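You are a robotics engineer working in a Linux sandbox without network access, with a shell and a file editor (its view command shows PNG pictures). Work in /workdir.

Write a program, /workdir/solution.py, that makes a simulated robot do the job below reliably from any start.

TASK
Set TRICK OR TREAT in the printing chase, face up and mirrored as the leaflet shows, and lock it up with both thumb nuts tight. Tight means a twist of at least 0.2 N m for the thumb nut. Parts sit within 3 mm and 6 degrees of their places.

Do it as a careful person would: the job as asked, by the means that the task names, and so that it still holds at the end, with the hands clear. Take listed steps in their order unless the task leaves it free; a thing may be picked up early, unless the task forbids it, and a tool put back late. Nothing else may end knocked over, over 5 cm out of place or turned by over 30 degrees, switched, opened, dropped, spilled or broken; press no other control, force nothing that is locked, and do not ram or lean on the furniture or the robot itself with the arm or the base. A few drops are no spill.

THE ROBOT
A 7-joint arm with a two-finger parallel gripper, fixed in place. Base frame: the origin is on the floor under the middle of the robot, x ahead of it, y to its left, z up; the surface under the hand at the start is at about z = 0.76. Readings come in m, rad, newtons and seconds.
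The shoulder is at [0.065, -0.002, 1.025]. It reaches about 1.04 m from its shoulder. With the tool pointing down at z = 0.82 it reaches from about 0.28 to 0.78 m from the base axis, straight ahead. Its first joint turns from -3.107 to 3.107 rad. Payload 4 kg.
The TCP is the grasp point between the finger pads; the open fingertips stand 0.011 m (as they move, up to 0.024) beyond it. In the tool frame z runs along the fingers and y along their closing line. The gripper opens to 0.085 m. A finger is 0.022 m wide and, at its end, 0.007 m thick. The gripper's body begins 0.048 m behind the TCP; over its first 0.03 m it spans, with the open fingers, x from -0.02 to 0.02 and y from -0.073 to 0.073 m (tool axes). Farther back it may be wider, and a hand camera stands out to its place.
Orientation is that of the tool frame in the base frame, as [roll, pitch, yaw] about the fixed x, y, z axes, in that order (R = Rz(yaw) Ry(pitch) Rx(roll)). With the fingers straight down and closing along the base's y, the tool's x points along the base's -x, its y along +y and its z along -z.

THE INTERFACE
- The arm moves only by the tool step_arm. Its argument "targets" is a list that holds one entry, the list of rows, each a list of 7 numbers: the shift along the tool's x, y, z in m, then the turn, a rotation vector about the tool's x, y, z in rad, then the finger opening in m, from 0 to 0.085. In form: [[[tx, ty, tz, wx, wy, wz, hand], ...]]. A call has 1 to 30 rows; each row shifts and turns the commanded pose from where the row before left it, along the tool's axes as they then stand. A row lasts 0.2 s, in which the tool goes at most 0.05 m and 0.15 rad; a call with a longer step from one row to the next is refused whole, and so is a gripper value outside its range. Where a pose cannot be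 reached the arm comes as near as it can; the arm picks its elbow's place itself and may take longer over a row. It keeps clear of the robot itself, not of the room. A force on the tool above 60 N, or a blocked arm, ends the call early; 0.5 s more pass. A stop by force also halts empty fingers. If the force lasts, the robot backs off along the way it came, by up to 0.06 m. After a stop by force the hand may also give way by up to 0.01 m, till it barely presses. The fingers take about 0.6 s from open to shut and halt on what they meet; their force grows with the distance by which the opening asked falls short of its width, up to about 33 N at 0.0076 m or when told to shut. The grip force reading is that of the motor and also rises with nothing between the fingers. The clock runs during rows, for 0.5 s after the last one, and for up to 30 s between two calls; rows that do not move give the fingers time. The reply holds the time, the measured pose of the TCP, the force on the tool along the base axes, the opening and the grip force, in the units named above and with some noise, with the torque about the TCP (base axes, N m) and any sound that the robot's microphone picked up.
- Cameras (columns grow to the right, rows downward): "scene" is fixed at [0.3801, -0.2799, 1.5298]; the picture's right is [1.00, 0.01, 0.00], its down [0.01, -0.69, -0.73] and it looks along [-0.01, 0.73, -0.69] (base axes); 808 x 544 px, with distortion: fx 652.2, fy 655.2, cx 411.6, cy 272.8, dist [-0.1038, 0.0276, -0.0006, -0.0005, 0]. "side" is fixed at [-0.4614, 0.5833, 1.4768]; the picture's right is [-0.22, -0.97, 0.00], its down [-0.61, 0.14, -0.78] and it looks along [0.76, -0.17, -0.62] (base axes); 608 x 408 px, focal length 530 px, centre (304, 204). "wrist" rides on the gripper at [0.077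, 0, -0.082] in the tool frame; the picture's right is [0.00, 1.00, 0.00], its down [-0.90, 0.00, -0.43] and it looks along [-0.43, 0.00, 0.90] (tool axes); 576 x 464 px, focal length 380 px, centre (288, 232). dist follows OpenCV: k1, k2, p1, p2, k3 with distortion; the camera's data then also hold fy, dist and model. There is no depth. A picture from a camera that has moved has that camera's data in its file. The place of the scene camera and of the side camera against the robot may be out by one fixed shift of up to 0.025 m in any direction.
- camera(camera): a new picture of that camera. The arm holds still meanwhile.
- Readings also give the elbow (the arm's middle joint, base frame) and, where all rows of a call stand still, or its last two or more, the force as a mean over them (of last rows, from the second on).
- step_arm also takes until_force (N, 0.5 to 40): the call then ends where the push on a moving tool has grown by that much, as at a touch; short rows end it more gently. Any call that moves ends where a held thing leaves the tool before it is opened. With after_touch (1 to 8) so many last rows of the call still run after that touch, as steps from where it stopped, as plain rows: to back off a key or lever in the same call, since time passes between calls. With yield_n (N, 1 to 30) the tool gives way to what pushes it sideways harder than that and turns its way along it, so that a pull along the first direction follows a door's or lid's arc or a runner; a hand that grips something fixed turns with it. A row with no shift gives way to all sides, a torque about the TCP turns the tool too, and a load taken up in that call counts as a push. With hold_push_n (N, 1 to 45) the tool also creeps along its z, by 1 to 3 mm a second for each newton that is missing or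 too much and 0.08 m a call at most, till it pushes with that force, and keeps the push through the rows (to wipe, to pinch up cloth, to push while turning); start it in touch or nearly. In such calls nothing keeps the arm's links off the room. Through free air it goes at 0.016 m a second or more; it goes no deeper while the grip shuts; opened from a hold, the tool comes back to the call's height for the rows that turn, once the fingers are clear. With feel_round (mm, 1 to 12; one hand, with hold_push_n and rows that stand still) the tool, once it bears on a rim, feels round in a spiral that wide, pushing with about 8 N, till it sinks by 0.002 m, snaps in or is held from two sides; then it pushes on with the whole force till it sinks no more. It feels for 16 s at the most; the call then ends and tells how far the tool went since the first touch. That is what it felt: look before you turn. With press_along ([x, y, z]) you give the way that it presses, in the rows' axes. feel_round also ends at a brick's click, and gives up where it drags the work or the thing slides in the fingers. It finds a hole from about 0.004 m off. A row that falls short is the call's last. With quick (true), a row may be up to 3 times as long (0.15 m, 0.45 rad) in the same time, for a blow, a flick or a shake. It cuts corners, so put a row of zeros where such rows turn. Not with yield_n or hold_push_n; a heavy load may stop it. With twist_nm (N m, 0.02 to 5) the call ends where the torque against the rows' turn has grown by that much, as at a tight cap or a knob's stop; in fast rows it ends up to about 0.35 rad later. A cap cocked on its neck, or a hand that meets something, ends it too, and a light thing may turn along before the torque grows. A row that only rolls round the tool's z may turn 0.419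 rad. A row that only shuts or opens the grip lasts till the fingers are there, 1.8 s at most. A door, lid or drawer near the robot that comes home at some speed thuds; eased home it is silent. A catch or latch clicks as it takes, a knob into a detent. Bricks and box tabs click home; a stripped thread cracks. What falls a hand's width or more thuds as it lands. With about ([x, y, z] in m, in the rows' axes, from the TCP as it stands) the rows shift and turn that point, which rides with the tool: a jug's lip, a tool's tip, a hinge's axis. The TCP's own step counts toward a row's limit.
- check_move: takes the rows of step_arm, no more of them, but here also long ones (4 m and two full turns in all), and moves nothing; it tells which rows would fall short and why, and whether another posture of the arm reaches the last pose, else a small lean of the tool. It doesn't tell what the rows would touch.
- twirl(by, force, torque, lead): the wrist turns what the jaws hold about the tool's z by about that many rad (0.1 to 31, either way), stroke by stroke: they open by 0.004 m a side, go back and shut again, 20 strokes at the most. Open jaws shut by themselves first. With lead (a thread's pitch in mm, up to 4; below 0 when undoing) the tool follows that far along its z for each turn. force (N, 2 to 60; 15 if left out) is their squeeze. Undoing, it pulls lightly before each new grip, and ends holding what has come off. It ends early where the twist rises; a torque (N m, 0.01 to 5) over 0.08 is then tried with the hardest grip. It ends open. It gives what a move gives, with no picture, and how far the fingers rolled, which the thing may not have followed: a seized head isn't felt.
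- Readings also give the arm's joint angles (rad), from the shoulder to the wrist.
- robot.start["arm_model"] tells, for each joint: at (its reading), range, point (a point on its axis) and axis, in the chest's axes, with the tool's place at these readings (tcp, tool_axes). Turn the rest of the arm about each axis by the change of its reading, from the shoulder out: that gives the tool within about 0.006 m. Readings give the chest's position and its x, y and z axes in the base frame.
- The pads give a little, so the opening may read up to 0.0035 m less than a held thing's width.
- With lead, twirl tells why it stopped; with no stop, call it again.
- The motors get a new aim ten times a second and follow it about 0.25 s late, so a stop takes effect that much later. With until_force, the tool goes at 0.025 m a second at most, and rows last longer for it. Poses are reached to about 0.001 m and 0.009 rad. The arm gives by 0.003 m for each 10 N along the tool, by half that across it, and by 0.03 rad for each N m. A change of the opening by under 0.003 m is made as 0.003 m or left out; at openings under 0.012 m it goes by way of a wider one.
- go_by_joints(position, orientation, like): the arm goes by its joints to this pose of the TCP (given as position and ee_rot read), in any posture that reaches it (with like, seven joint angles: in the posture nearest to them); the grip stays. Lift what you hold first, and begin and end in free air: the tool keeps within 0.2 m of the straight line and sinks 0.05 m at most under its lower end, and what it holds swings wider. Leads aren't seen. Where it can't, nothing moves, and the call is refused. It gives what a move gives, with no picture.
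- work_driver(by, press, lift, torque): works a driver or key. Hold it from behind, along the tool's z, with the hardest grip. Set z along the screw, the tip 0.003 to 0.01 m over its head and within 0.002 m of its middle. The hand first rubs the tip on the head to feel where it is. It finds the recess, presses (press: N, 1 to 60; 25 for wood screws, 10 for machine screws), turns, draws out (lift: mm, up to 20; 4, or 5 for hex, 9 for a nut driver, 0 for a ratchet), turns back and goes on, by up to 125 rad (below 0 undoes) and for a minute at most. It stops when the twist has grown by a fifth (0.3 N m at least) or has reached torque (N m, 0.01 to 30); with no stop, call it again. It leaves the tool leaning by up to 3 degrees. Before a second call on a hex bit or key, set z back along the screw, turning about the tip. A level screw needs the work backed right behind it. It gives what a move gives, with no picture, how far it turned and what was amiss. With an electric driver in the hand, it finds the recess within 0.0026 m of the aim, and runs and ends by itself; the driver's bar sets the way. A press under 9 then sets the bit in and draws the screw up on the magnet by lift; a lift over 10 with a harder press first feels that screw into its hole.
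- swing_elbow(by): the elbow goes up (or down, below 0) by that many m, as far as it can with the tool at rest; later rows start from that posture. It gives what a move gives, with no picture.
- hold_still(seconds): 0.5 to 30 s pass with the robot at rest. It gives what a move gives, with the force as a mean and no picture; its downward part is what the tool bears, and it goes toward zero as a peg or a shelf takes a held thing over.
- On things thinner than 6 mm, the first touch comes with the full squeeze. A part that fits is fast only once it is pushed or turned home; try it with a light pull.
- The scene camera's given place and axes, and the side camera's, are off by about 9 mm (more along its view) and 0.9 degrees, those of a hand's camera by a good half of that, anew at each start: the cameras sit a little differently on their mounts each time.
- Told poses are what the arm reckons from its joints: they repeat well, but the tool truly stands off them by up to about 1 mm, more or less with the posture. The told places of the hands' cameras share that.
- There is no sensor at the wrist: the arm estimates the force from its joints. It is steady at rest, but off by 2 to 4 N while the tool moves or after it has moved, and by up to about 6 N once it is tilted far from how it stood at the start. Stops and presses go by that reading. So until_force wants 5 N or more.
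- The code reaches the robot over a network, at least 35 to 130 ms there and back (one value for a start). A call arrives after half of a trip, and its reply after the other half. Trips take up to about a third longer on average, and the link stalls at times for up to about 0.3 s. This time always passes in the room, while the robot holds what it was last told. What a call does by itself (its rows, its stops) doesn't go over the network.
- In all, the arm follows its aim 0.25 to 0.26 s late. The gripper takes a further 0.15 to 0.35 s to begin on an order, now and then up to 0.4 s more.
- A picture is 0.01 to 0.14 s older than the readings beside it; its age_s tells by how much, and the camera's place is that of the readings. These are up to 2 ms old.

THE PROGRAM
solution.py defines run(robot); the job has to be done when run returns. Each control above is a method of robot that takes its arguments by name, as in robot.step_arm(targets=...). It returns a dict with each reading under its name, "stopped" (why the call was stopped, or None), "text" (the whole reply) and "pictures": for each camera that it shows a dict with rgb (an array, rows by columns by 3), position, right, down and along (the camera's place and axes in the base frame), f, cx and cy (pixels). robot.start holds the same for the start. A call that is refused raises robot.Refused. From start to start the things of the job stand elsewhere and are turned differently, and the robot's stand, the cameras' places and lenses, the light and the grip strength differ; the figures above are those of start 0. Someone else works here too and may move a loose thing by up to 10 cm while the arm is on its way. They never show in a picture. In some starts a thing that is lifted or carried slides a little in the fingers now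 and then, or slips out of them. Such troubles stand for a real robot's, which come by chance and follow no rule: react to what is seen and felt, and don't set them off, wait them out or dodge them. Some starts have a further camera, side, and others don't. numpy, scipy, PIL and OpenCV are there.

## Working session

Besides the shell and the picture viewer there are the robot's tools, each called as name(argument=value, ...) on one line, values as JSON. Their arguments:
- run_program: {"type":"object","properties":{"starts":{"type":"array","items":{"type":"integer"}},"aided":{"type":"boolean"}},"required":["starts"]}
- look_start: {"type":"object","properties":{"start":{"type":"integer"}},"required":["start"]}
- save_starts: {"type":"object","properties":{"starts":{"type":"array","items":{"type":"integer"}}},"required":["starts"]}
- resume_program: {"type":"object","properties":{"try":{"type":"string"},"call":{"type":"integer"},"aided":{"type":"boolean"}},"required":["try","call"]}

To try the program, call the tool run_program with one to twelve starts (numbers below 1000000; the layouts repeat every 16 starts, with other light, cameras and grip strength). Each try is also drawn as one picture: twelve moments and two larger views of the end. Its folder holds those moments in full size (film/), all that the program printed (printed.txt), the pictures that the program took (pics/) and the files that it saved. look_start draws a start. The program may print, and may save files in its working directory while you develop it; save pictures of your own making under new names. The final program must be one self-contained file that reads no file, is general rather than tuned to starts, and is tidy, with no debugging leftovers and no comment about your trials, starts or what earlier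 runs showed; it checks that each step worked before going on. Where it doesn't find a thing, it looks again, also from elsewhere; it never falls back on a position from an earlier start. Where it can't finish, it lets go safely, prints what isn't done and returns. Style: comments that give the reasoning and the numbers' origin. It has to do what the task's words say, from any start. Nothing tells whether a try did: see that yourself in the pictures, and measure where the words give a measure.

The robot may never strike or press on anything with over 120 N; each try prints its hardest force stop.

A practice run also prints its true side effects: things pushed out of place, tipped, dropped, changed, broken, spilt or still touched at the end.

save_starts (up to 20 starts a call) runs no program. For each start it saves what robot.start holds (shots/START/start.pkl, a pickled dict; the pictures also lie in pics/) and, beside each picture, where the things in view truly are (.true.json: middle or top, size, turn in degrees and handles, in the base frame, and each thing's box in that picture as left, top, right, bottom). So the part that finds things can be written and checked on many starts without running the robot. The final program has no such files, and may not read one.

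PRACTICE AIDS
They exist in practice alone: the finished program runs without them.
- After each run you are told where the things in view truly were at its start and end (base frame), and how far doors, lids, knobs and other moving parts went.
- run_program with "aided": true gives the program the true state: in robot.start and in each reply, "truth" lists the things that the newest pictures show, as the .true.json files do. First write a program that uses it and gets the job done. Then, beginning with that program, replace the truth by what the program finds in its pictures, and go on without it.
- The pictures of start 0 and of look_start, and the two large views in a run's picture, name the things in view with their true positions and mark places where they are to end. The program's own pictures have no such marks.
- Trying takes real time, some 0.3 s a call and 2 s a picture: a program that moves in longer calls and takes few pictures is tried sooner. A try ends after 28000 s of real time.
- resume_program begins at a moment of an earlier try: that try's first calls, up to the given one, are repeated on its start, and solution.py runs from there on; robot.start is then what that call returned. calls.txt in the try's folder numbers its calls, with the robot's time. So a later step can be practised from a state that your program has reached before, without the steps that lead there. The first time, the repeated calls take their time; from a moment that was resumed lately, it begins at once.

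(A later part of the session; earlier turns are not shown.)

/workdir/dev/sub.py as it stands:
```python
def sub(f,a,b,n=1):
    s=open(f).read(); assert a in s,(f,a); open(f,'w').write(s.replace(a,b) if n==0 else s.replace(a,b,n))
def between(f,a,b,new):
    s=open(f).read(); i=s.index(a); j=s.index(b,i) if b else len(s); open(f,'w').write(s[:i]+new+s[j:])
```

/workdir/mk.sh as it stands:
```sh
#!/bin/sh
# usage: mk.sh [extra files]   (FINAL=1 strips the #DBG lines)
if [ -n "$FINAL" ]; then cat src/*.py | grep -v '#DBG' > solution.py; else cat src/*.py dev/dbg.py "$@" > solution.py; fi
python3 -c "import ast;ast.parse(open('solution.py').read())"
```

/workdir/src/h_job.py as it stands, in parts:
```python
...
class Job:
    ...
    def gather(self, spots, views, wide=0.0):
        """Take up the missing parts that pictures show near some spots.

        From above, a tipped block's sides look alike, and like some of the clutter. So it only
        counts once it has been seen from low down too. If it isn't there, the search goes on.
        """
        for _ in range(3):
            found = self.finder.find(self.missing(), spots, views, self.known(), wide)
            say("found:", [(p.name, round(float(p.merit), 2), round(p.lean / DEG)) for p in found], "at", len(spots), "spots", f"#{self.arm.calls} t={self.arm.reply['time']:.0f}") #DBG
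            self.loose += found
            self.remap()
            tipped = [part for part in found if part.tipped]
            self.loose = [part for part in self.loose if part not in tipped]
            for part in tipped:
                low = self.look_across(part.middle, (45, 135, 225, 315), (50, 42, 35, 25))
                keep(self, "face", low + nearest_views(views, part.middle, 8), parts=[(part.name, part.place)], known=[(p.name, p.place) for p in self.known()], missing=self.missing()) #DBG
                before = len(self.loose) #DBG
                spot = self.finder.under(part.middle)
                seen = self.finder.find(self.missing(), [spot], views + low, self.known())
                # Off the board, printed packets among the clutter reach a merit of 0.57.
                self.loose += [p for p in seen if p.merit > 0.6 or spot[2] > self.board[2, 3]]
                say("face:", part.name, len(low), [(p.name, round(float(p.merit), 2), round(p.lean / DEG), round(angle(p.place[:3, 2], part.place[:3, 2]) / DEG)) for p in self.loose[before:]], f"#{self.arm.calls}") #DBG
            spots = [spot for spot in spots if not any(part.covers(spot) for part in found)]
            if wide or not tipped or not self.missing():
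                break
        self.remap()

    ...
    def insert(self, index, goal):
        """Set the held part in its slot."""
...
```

```bash
cd /workdir && sed -n 1,150p src/c_shapes.py; echo ...; sed -n 232,251p src/c_shapes.py
```

```text
# ---------------------------------------------------------------------------------- shapes

WOOD, INK, RED, BRASS, STEEL = range(5)


def rectangle(x0, x1, y0, y1):
    return [(x0, y0), (x1, y0), (x1, y1), (x0, y1)]


def circle(x, y, radius, corners=24):
    t = np.arange(corners) * 2 * np.pi / corners
    return np.c_[x + radius * np.cos(t), y + radius * np.sin(t)]


def mirrored(half, flip=(-1, 1)):
    return list(half) + [tuple(np.multiply(p, flip)) for p in half[::-1]]


def inside(outline, points):
    outline = np.array(outline, np.float32)
    return np.array([cv2.pointPolygonTest(outline, (float(x), float(y)), True) for x, y in points])


def middles(length, step):
    """Fractions of a length at the middles of equal pieces, each about a step long."""
    count = max(1, int(round(length / step)))
    return (np.arange(count) + 0.5) / count


class Shape:
    """What a thing looks like and the room it takes, in its own frame. It is built in mm.

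    edges:   rows of point, direction, the normals of the two faces that meet there, and style
    patches: rows of point, normal and colour
    solids:  convex pieces, as their corners
    """
    SHARP, ROUND, INKED = range(3)

    def __init__(self, step):
        self.step, self.edges, self.patches, self.solids = step, [], [], []

    def edge(self, a, b, one, other, style=SHARP, step=None):
        a, b = np.array(a, float), np.array(b, float)
        for t in middles(norm(b - a), step or self.step):
            self.edges.append(np.r_[(a + t * (b - a)) * MM, unit(b - a), one, other, style])

    def loop(self, outline, z, style=SHARP, step=None, facing=Z):
        for a, b in zip(outline, np.roll(outline, -1, 0)):
            if norm(a - b) > 0.5:
                self.edge([*a, z], [*b, z], facing, facing, style, step)

    def patch(self, point, normal, colour):
        self.patches.append(np.r_[np.multiply(point, MM), normal, colour])

    def prism(self, outline, low, high, colour, top=True):
        """An upright prism on a convex outline that runs anticlockwise."""
        outline = np.array(outline, float)
        after = np.roll(outline, -1, 0)
        normals = unit(np.cross(np.c_[after - outline, np.zeros(len(outline))], Z))
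        style = self.ROUND if len(outline) > 4 else self.SHARP
        for a, b, normal, before in zip(outline, after, normals, np.roll(normals, 1, 0)):
            self.edge([*a, low], [*b, low], normal, -Z)
            self.edge([*a, high], [*b, high], normal, Z)
            self.edge([*a, low], [*a, high], normal, before, style)
            for s, t in grid(middles(norm(b - a), 2 * self.step),
                             middles(high - low, 2 * self.step)):
                self.patch([*(a + s * (b - a)), low + t * (high - low)], normal, colour)
        size = np.ptp(outline, axis=0)
        face = outline.min(0) + size * grid(*[middles(s, 1.4 * self.step) for s in size])
        for x, y in face[inside(outline, face) > 1]:
            self.patch([x, y, low], -Z, colour)
            if top:
                self.patch([x, y, high], Z, colour)
        self.solids.append(np.array([[*p, z] for z in (low, high) for p in outline]) * MM)
        return self

    def add(self, other, place):
        """Take in another shape, in a pose."""
        for mine, rows in ((self.edges, other.edges), (self.patches, other.patches)):
            ways = rows[:, 3:-1].reshape(len(rows), -1, 3) @ place[:3, :3].T
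            mine += list(np.c_[apply(place, rows[:, :3]), ways.reshape(len(rows), -1), rows[:, -1]])
        self.solids += [apply(place, solid) for solid in other.solids]
        return self

    def done(self):
        self.edges, self.patches = np.array(self.edges), np.array(self.patches)
        self.planes = [np.unique(ConvexHull(s).equations.round(7), axis=0) for s in self.solids]
        # Where two pieces join flush there is no edge to see.
        point, one, other = self.edges[:, :3], self.edges[:, 6:9] * 1e-4, self.edges[:, 9:12] * 1e-4
        flush = (self.holds(point + one - other) | self.holds(point + other - one)) \
            & ~self.holds(point + one + other) & (norm(one - other) > 1e-4)
        self.edges = self.edges[~flush]
        self.corners = np.vstack(self.solids)
        self.middle = (self.corners.min(0) + self.corners.max(0)) / 2
        self.radius = norm(self.corners - self.middle).max()
        return self

    def gap(self, points):
        """About how far points are outside the thing; below zero they are in it."""
        return np.min([(points @ p[:, :3].T + p[:, 3]).max(-1) for p in self.planes], axis=0)

    def holds(self, points):
        return self.gap(points) < 0

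    def hides(self, points, eyes):
        """Whether the thing is in the way between points and eyes (arrays that broadcast)."""
        hidden = False
        for planes in self.planes:
            here = points @ planes[:, :3].T + planes[:, 3] + 0.2 * MM
            there = eyes @ planes[:, :3].T + planes[:, 3]
            crossing = here / (here - there + 1e-12)
            enters = np.where(there < here, crossing, 0).max(-1)
            leaves = np.where(there < here, 1, crossing).min(-1)
            hidden = hidden | (np.maximum(enters, 0) < leaves)
        return hidden

    def shows(self, eyes):
        """Which edges and which patches can be seen from each eye (in the thing's frame)."""
        eyes = eyes[:, None]
        sight = unit(eyes - self.edges[:, :3])
        one, other = (np.sum(sight * self.edges[:, k:k + 3], -1) for k in (6, 9))
        style = self.edges[:, 12]
        edges = np.where(style == self.ROUND, one * other < 0,
                         np.maximum(one, other) > np.where(style == self.INKED, 0.3, 0.05))
        facing = np.sum(unit(eyes - self.patches[:, :3]) * self.patches[:, 3:6], -1)
        facing[facing < 0.3] = 0
        if len(self.solids) > 1:
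            edges &= ~self.hides(self.edges[:, :3], eyes)
            facing *= ~self.hides(self.patches[:, :3], eyes)
        return edges, facing


def box_skin(low, high, step):
    """Points all over a box."""
    points = grid(*[span(a, b, min(step, b - a)) for a, b in zip(low, high)])
    return points[(np.isclose(points, low) | np.isclose(points, high)).any(1)]


# The type as it is seen from above, traced from close pictures (mm): the block's width, the
# outline of the inked face, and its holes.
GLYPHS = {
    "K": (24, [(-10.8, 12.5), (10.8, 12.5), (10.8, 7.3), (9.3, 7.3), (9.3, -7.3), (10.8, -7.3),
               (10.8, -12.5), (0.7, -12.5), (0.7, -7.3), (1.9, -7.3), (1.9, -3.3), (0.9, -2.9),
               (-3.4, -12.5), (-10.8, -12.5), (-10.8, -7.3), (-9, -7.1), (-4.8, 2.6), (-9.2, 7.3),
               (-10.8, 7.3)],
          [(-2.1, 7.2), (1.9, 7.2), (1.9, 3.1)]),
    "C": (19, mirrored([(8.3, 0), (7.4, 5.6), (5.2, 9.8), (2.6, 11.8), (-1.4, 12.5), (-5, 12),
                        (-8.3, 10.3), (-8.3, 2.3), (-2.5, 2.3), (-2.4, 5.6), (-1.2, 6.9),
                        (0.1, 6.2), (0.5, 4)], (1, -1))),
    "I": (14, mirrored([(5.85, 12.5), (5.85, 7.3), (4.3, 7.3), (4.3, -7.3), (5.85, -7.3),
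...
                     ((10.88, outer, -36), (10.88, outer, -5)),
                     ((-10.88, inner, -20), (-10.88, inner, -5)),
                     ((-6, inner, 0), (6, inner, 0)),
                     ((10.88, seam, -37.35), (10.88, outer, -37.35)),
                     ((10.88, seam, -3.17), (10.88, outer, -3.17))):
            shape.edge(a + tip * Z, b + tip * Z, X, X)
    return np.array(shape.edges)


SHAPES = {name: block_shape(*glyph) for name, glyph in GLYPHS.items()}
SHAPES["bar"] = Shape(4).prism(rectangle(-49.5, 49.5, -8, 8), 0, 15, RED).done()
SHAPES["lock"] = lock_shape()
SHAPES["nut"] = nut_shape()
TWO_WAY = ("bar", "lock", "I", "O")                   # alike after half a turn
CHASE = SHAPES["chase"] = chase_shape()
# The chase stands in the middle of a board, whose frame has its origin on the table under there.
BOARD_HALF, BOARD_TOP = np.array([370, 115]) * MM, 6 * MM
CHASE_ON_BOARD = pose(position=np.array([-64.4, 0, 16.2]) * MM)
```

```bash
cd /workdir && cat src/d_vision.py
```

```text
# ---------------------------------------------------------------------------------- seeing

def sample(image, pixels, interpolation=cv2.INTER_LINEAR):
    flat = np.clip(pixels, -1e4, 1e4).astype(np.float32).reshape(len(pixels), -1, 2)
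    return cv2.remap(image, flat, None, interpolation).reshape(pixels.shape[:-1] + image.shape[2:])


def tone_of(rgb):
    """Square roots even out the grain between light and dark."""
    return cv2.GaussianBlur(16 * np.sqrt(rgb.astype(np.float32) + 4), (0, 0), 0.6)


class View:
    """A wrist picture and where it was taken from."""

    def __init__(self, picture, told_mount, mount, opening):
        axes = np.array([picture["right"], picture["down"], picture["along"]]).T
        self.tool = pose(Rotation.from_matrix(axes).as_matrix(), picture["position"]) \
            @ inverse(told_mount)
        self.rgb, self.opening = picture["rgb"], opening
        self.focus, self.centre = picture["f"], np.array([picture["cx"], picture["cy"]])
        self.tone = tone_of(self.rgb)
        self.mount_at(mount)

    def mount_at(self, mount):
        self.camera = self.tool @ mount
        self.eye = self.camera[:3, 3]
        self.free = np.zeros(self.rgb.shape[:2], np.uint8)     # 1 where no finger is in the way
        self.free[4:-4, 4:-4] = 1
        for box in hand_boxes(self.opening)[:6] + np.array([[-0.7 * MM], [0.7 * MM]]):
            corners = self.project(apply(self.tool, grid(*box.T))).astype(np.int32)
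            cv2.fillConvexPoly(self.free, cv2.convexHull(corners), 0)

    def project(self, points):
        local = (points - self.eye) @ self.camera[:3, :3]
        return local[..., :2] / np.maximum(local[..., 2:], 0.01) * self.focus + self.centre

    def rays(self, pixels):
        """Directions through pixels, one unit long along the camera's axis."""
        flat = (pixels - self.centre) / self.focus
        return flat @ self.camera[:3, :2].T + self.camera[:3, 2]

    def sees(self, points):
        return sample(self.free, self.project(points), cv2.INTER_NEAREST) > 0

    def across(self, points, along):
        """Pixels of points on edges, and the edges' normals in the picture (to their right)."""
        pixels = self.project(points)
        way = unit(self.project(points + along * 1e-4) - pixels)
        return pixels, way[..., ::-1] * [-1, 1]

    def misses(self, place, edges, reach):
        """Look across each edge, so many pixels either way, for its match in the picture.

        Returns the points, by how many pixels each misses, the pixels that it gains for each
        metre that it moves, and the match's weight.
        """
        points = apply(place, edges[:, :3])
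        pixels, normal = self.across(points, edges[:, 3:6] @ place[:3, :3].T)
        steps = np.arange(-reach - 1, reach + 1.01, 0.5)
        strip = steps[:, None, None] * normal[:, None, None] \
            + np.array([[-1.2], [0], [1.2]]) * (normal[:, ::-1] * [1, -1])[:, None, None]
        profile = sample(self.tone, pixels[:, None, None] + strip, cv2.INTER_CUBIC).mean(2)
        change = profile[:, 2:] - profile[:, :-2]
        slope = norm(change)
        # From ink to wood the picture always gets warmer, even where the ink shines.
        slope[(edges[:, 12:] == Shape.INKED) & (change @ [1, 0, -0.7] < 0)] = 0
        before, middle, after, steps = slope[:, :-2], slope[:, 1:-1], slope[:, 2:], steps[2:-2]
        merit = ((middle >= after) & (middle > before)) * np.minimum(middle, 20) \
            * np.exp(-(steps / reach) ** 2)
        best = np.arange(len(edges)), merit.argmax(1)
        before, middle, after = before[best], middle[best], after[best]
        miss = steps[best[1]] + 0.25 * (before - after) / (before - 2 * middle + after - 1e-6)
        weight = (merit[best] > 0) * np.clip((middle - 2.5) / 8, 0, 1)
        local = (points - self.eye) @ self.camera[:3, :3]
        gain = np.c_[normal, -np.sum(normal * local[:, :2], 1) / local[:, 2]] / local[:, 2:]
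        return (points, np.clip(miss, -reach, reach), self.focus * gain @ self.camera[:3, :3].T,
                weight)


def levers(points, gain, origin):
    """How matches respond to a shift, and to a turn about an origin."""
    return np.c_[gain, np.cross(points - origin, gain)]


def robust_step(jacobian, miss, weight, reach, stiffness, pull):
    """Least squares with a prior, in which matches that disagree with the rest fade out."""
    step = np.zeros(jacobian.shape[1])
    for _ in range(4):
        w = weight / (1 + ((miss - jacobian @ step) / (reach / 3.5)) ** 2)
        step = np.linalg.solve(jacobian.T @ (jacobian * w[:, None]) + stiffness,
                               jacobian.T @ (w * miss) + stiffness @ pull)
    return step


def in_sight(shape, place, view, others=()):
    """Which edges a view shows of a thing, and how squarely it sees each patch (0 if hidden)."""
    edges, facing = (a[0] for a in shape.shows(apply(inverse(place), view.eye[None])))
    points = apply(place, np.r_[shape.edges[:, :3], shape.patches[:, :3]])
    clear = view.sees(points)
    middle = apply(place, shape.middle)
    for other, there in others:
        centre = apply(there, other.middle)
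        if norm(np.cross(centre - middle, unit(view.eye - middle))) < shape.radius + other.radius:
            back = inverse(there)
            clear &= ~other.hides(apply(back, points), apply(back, view.eye))
    return edges & clear[:len(edges)], facing * clear[len(edges):]


def fit(shape, place, views, others=(), reaches=(4, 3, 2, 1.5), slack=(0.01, 0.3), axes=np.eye(3)):
    """Slide a shape's edges onto those in the pictures, and return its pose.

    slack is how far (m, rad) the first pose may be out: two numbers, or six along given axes.
    """
    frame = np.kron(np.eye(2), axes)
    stiffness = frame @ np.diag(np.repeat(slack, 6 // len(slack)) ** -2.0) @ frame.T
    centred = pose(position=shape.middle)
    first = place @ centred
    for k, reach in enumerate(reaches):
        if k % 2 == 0:
            shown = [(v, shape.edges[in_sight(shape, place, v, others)[0]]) for v in views]
        found = [view.misses(place, edges, reach) for view, edges in shown if len(edges)]
        if not found:
            break
        points, miss, gain, weight = (np.concatenate(a) for a in zip(*found))
        now = place @ centred
        step = robust_step(levers(points, gain, now[:3, 3]), miss, weight, reach, stiffness,
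                           np.r_[(first - now)[:3, 3], turn_between(now, first)])
        place = nudged(now, step) @ inverse(centred)
    return place


def mount_from_fingers(views):
    """A first place for the camera: the shift within 18 mm that best lays the fingers on theirs."""
    shifts = grid(*[span(-0.018, 0.018, 0.0012)] * 3)
    total = np.zeros(len(shifts))
    for view in views:
        view.mount_at(MOUNT)
        edges = finger_shape(view.opening)
        points = apply(view.tool, edges[:, :3] - shifts[:, None])
        pixels, normal = view.across(points, edges[:, 3:6] @ view.tool[:3, :3].T)
        total += np.sum(sample(grain_of(view.tone, 1.5), pixels) * doubled(normal), (1, 2))
    return shifted(MOUNT, shifts[total.argmax()])


def calibrate(views, mount, chase=None):
    """Refine the camera's place on the hand, from the fingers and, if given, the chase too.

    The fingers tie the camera to the pads. The chase, seen from many sides, fixes its turn.
    """
    stiffness = np.diag(np.repeat([0.005, 0.01, 0.01, 0.02], 3) ** -2.0)
    for reach in (4, 3, 3, 2, 2, 1.5, 1.5):
        rows = []
        for view in views:
            view.mount_at(mount)
            things = [(view.tool, finger_shape(view.opening), 0)]
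            if chase is not None:
                things.append((chase, CHASE.edges[in_sight(CHASE, chase, view)[0]], 1))
            for place, edges, loose in things:
                if len(edges):
                    points, miss, gain, weight = view.misses(place, edges, reach)
                    by_camera = -levers(points, gain, view.eye) \
                        @ np.kron(np.eye(2), view.tool[:3, :3])
                    rows.append((np.c_[by_camera, loose * levers(points, gain, place[:3, 3])],
                                 miss, weight))
        step = robust_step(*(np.concatenate(a) for a in zip(*rows)), reach, stiffness, np.zeros(12))
        mount = nudged(mount, step[:6])
        if chase is not None:
            chase = nudged(chase, step[6:])
    for view in views:
        view.mount_at(mount)
    return mount, chase


def doubled(direction):
    """A direction at twice its angle, so that opposite ways become the same."""
    u, v = direction[..., 0], direction[..., 1]
    return np.stack([u * u - v * v, 2 * u * v], -1)


def grain_of(tone, blur):
    """The edges' normals at twice their angle: one unit long on a clear edge, nought on a flat."""
    u, v = (cv2.Sobel(tone, cv2.CV_32F, *way, scale=1 / 8) for way in ((1, 0), (0, 1)))
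    tensor = cv2.GaussianBlur(np.dstack([(u * u).sum(2), (v * v).sum(2), (u * v).sum(2)]),
                              (0, 0), blur)
    uu, vv, uv = np.moveaxis(tensor, 2, 0)
    return np.dstack([uu - vv, 2 * uv]) / (uu + vv + 30)[..., None]


def colours_of(rgb, wood):
    """How much (-1 to 1) each pixel looks like wood, ink, red paint, brass and steel.

    Colours are taken as log ratios to the board's, which removes the light's strength and cast.
    The borders lie between the clusters that these materials make in wrist pictures.
    """
    light, green, blue = np.moveaxis(np.log((rgb + 6.0) / (wood + 6)), -1, 0)
    red, yellow = light - green, green - blue
    warm = (light + 2.2 * yellow + 0.78) / 0.4
    lit = (light + 1.6) / 0.3
    brass = np.minimum.reduce([(yellow + np.maximum(light, 0) - 0.3) / 0.15,
                               (0.4 - red) / 0.1, lit])
    glare = np.minimum((blue - 0.4) / 0.1, 0.6)
    return np.clip(np.stack([
        np.minimum.reduce([warm, (0.35 - red) / 0.1, (0.65 - yellow) / 0.15, lit]),
        -warm,
        np.minimum((red - 0.4 * np.maximum(yellow, 0) - 0.25) / 0.1, lit),
        np.maximum(brass, glare),
        np.minimum(np.maximum((-0.1 - yellow) / 0.1, -0.3), lit)], -1), -1, 1).astype(np.float32)


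def features(view, middle, half, scale, wood, blur):
    """Colours and grain of a square cut from a view; all nought where the view is blocked."""
    size = (2 * half + 1,) * 2
    warp = np.c_[np.eye(2) * scale, half - scale * middle]
    rgb = view.rgb if scale > 0.8 else cv2.GaussianBlur(view.rgb, (0, 0), 0.4 / scale)
    rgb = cv2.warpAffine(rgb, warp, size, borderMode=cv2.BORDER_REPLICATE)
    free = cv2.warpAffine(view.free, warp, size, flags=cv2.INTER_NEAREST)
    return np.dstack([colours_of(rgb, wood), grain_of(tone_of(rgb), blur)]) * free[..., None]


def standing(shape, rotations):
    """Poses with these rotations in which a shape rests on z = 0, its middle over the origin."""
    poses = np.tile(np.eye(4), (len(rotations), 1, 1))
    poses[:, :3, :3] = rotations
    poses[:, :2, 3] = -(rotations @ shape.middle)[:, :2]
    poses[:, 2, 3] = -(rotations[:, 2] @ shape.corners.T).min(1)
    return poses


def search(shape, rotations, spots, views, wood, keep=3):
    """Try a shape in every rotation, resting on every spot. Returns the best (score, pose)s."""
    poses = standing(shape, rotations)
    centre = spots.mean(0)
    poses[:, :3, 3] += centre
    lift = shape.middle[2] * Z
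    scores = np.zeros((len(poses), len(spots)), np.float32)
    for view in views:
        middle = view.project(centre + lift)
        scale = min(1, 30 * norm(view.eye - centre) / (shape.radius * view.focus))
        edges, facing = shape.shows(
            np.einsum("ni,nij->nj", view.eye - poses[:, :3, 3], poses[:, :3, :3]))
        pixels, normal = view.across(carried(poses, shape.edges[:, :3]),
                                     shape.edges[:, 3:6] @ rotations.transpose(0, 2, 1))
        grain = doubled(normal) / np.maximum(edges.sum(1), 1)[:, None, None]
        facing /= facing.sum(1, keepdims=True) + 1e-6
        e, p = np.nonzero(edges), np.nonzero(facing)
        pixels = np.r_[pixels[e], pixels[e], view.project(carried(poses, shape.patches[:, :3]))[p]]
        channel = np.r_[np.repeat([5, 6], len(e[0])), shape.patches[p[1], 6].astype(int)]
        pixels = np.rint((pixels - middle) * scale).astype(int)
        shifts = np.rint((view.project(spots + lift) - middle) * scale).astype(int)
        half = int(np.abs(pixels).max() + np.abs(shifts).max())
        if half > 400:
            continue
        cut = features(view, middle, half, scale, wood, 1.2)
        stride = np.array([1, 2 * half + 1]) * cut.shape[2]
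        index = (pixels + half) @ stride + channel
        used = np.bincount(index, minlength=cut.size) > 0
        template = sparse.csr_matrix(
            (np.r_[grain[e].T.ravel(), 0.6 * facing[p]].astype(np.float32),
             (np.r_[e[0], e[0], p[0]], (np.cumsum(used) - 1)[index])), (len(poses), used.sum()))
        for k in range(0, len(spots), 500):           # in batches, to spare memory
            scores[:, k:k + 500] += template @ cut.ravel()[
                np.flatnonzero(used)[:, None] + shifts[k:k + 500] @ stride]
    best, found = scores.argmax(1), []
    for k in np.argsort(-scores.max(1)):
        if all(norm(turn_between(poses[k], other)) > 0.5 for _, other in found):
            found.append((scores[k, best[k]] / len(views),
                          shifted(poses[k], spots[best[k]] - centre)))
            if len(found) == keep:
                break
    return found


def agreement(shape, place, views, wood, others=(), play=0.0):
    """How well pictures bear out a pose, if each may shift it by some play (m) of its own.

    Returns how well edges and colours agree (up to 1), how much was seen, and the support: the sum
    of what speaks for the pose in a view, less what speaks against it.
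    """
    total, count = np.zeros(3), np.zeros(3)
    for view in views:
        edges, facing = in_sight(shape, place, view, others)
        if edges.sum() < 5 or facing.sum() < 1:
            continue
        edges, patches, facing = shape.edges[edges], shape.patches[facing > 0], facing[facing > 0]
        there = place
        for reach in (3, 2) if play else ():
            _, miss, gain, weight = view.misses(there, edges, reach)
            there = shifted(there, robust_step(gain, miss, weight, reach, np.eye(3) / play ** 2,
                                               (place - there)[:3, 3]))
        # The shapes are true to about 0.5 mm, which from close by is more than a pixel.
        fair = max(0.9, 0.5 * MM * view.focus / norm(view.eye - place[:3, 3]))
        _, miss, _, weight = view.misses(there, edges, 3 if fair > 1.2 else 2)
        matches, kinds = weight * np.exp(-(miss / fair) ** 2), patches[:, 6].astype(int)
        colours = colours_of(sample(view.rgb, view.project(apply(there, patches[None, :, :3]))),
                             wood)[0, np.arange(len(kinds)), kinds]
        # By chance an edge matches to 0.3. Wood proves nothing, as the board is wooden too. The
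        # patches on a block's face lie closer together than the others, so each counts for less.
        support = np.sum(matches - 0.3) \
            + (colours - (kinds == WOOD)) @ (facing * np.where(patches[:, 5] > 0, 0.5, 2))
        total += matches.sum(), colours @ facing, support
        count += len(edges), facing.sum(), 1
    edges, colours, support = total / np.maximum(count, 1)
    return edges, colours, count[0] / len(shape.edges), support


def sweep(view, neighbours, floor, ceiling):
    """Surface points of one view: for each textured patch, the height at which others match it."""
    # A straight edge matches all along itself, so it takes two views that lie in different ways.
    ways = [unit((v.eye - view.eye) * [1, 1, 0]) for v in neighbours]
    pairs = [(a, b) for a, b in itertools.combinations(range(len(ways)), 2)
             if abs(ways[a] @ ways[b]) < 0.9]
    if not pairs:
        return np.zeros((0, 3))

    def halved(v):
        grey = cv2.resize(v.tone[..., 1:].mean(2), None, fx=0.5, fy=0.5,
                          interpolation=cv2.INTER_AREA)
        return grey - 128, cv2.erode(v.free, np.ones((9, 9)))[::2, ::2].copy()

    def mean(image):
        return cv2.blur(image, (5, 5))

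    grey, free = halved(view)
    average = mean(grey)
    variance = mean(grey * grey) - average ** 2
    chosen = (variance > 20) & (free > 0)
    others = [(v, *halved(v)) for v in neighbours]
    size = grey.shape[::-1]
    frame = grid([0, size[0]], [0, size[1]]).astype(np.float32) * 0.5 + np.float32(size) / 4
    rays = view.rays(2 * frame + 0.5)
    # Levels evenly spaced in 1 / depth move the picture by the same 0.7 pixels each.
    levels = view.eye[2] - 1 / span(1 / (view.eye[2] - floor), 1 / (view.eye[2] - ceiling), 0.035)
    merit = np.zeros((len(levels), chosen.sum()), np.float32)
    for k, level in enumerate(levels):
        corners = view.eye + rays * (level - view.eye[2]) / rays[:, 2:]
        matches = []
        for other, image, unblocked in others:
            warp = cv2.getPerspectiveTransform(
                (other.project(corners).astype(np.float32) - 0.5) / 2, frame)
            image = cv2.warpPerspective(image, warp, size)
            seen = cv2.warpPerspective(unblocked, warp, size, flags=cv2.INTER_NEAREST)[chosen]
            level_mean = mean(image)[chosen]
            spread = mean(image * image)[chosen] - level_mean ** 2
            matches.append(seen * (mean(image * grey)[chosen] - level_mean * average[chosen])
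                           / np.sqrt((variance[chosen] + 1) * (np.abs(spread) + 1)))
        merit[k] = np.max([np.minimum(matches[a], matches[b]) for a, b in pairs], axis=0)
    best = merit.argmax(0)
    rival = np.where(np.abs(np.arange(len(levels))[:, None] - best) > 4, merit, -1).max(0)
    good = (merit.max(0) > 0.72) & (merit.max(0) > rival + 0.08) \
        & (best > 0) & (best < len(levels) - 1)
    rays = view.rays(2 * np.argwhere(chosen)[good, ::-1] + 0.5)
    return view.eye + rays * (levels[best[good], None] - view.eye[2]) / rays[:, 2:]


def stereo(views, table):
    """Points on surfaces up to 90 mm above the table, each found from two views at least."""
    clouds = []
    for view in views:
        others = sorted((v for v in views if norm(v.eye - view.eye) > 0.03),
                        key=lambda v: norm((v.eye - view.eye) * [1, 1, 2]))[:5]
        clouds.append(sweep(view, others, table - 0.012, table + 0.09))
    points = np.vstack(clouds)
    source = np.repeat(np.arange(len(views)), [len(c) for c in clouds])
    kept = np.zeros(len(points), bool)
    for k in np.unique(source):
        near = cKDTree(points[source != k]).query(points[source == k], 3,
                                                  distance_upper_bound=0.003)[0]
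        kept[source == k] = np.isfinite(near[:, 2])
    return points[kept]
```

```bash
cd /workdir && python3 - <<'E'
import sys; sys.path.insert(0,'dev')
from sub import *
sub('src/h_job.py','''                # Off the board, printed packets among the clutter reach a merit of 0.57.
''','''                # Off the board, printed clutter can pass for a block up to a merit of 0.57.
''')
E
FINAL=1 ./mk.sh && cp -r src bak/src_036 && cp solution.py bak/final_036.py && wc -l solution.py && awk 'length>100' solution.py; grep -n -i "DBG\|say(\|keep(self\|dump(\|truth\|open(\|pickle\|trial\|earlier\|start [0-9]" solution.py; python3 - <<'E'
import ast,re,collections,builtins,symtable
src=open('/workdir/solution.py').read(); tree=ast.parse(src)
uses=collections.Counter()
for n in ast.walk(tree):
    if isinstance(n,ast.Name) and isinstance(n.ctx,ast.Load): uses[n.id]+=1
    if isinstance(n,ast.Attribute) and isinstance(n.ctx,ast.Load): uses[n.attr]+=1
for n in ast.walk(tree):
    if isinstance(n,(ast.FunctionDef,ast.ClassDef)) and not uses[n.name] and not n.name.startswith('__'): print('unused def',n.name)
    if isinstance(n,ast.Attribute) and isinstance(n.ctx,ast.Store) and not uses[n.attr]: print('unused attr',n.attr)
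    if isinstance(n,(ast.Import,ast.ImportFrom)):
        for a in n.names:
            if not uses[a.asname or a.name]: print('unused import',a.name)
    if isinstance(n,ast.FunctionDef):
        st={m.id for m in ast.walk(n) if isinstance(m,ast.Name) and isinstance(m.ctx,ast.Store)}|{a.arg for a in n.args.args}
        ld={m.id for m in ast.walk(n) if isinstance(m,ast.Name) and isinstance(m.ctx,ast.Load)}
        if st-ld-{'_','self'}: print('unused local',n.name,st-ld-{'_','self'})
top=symtable.symtable(src,'s','exec'); g={s.get_name() for s in top.get_symbols() if s.is_assigned() or s.is_imported() or s.is_namespace()}
for name in g:
    if not uses[name]: print('unused global',name)
def walk(t):
    for s in t.get_symbols():
        if s.is_global() and s.is_referenced() and s.get_name() not in g and not hasattr(builtins,s.get_name()): print('undefined',t.get_name(),s.get_name())
    for c in t.get_children(): walk(c)
walk(top)
E
```

```text
2186 solution.py
unused local add {'mine'}
```

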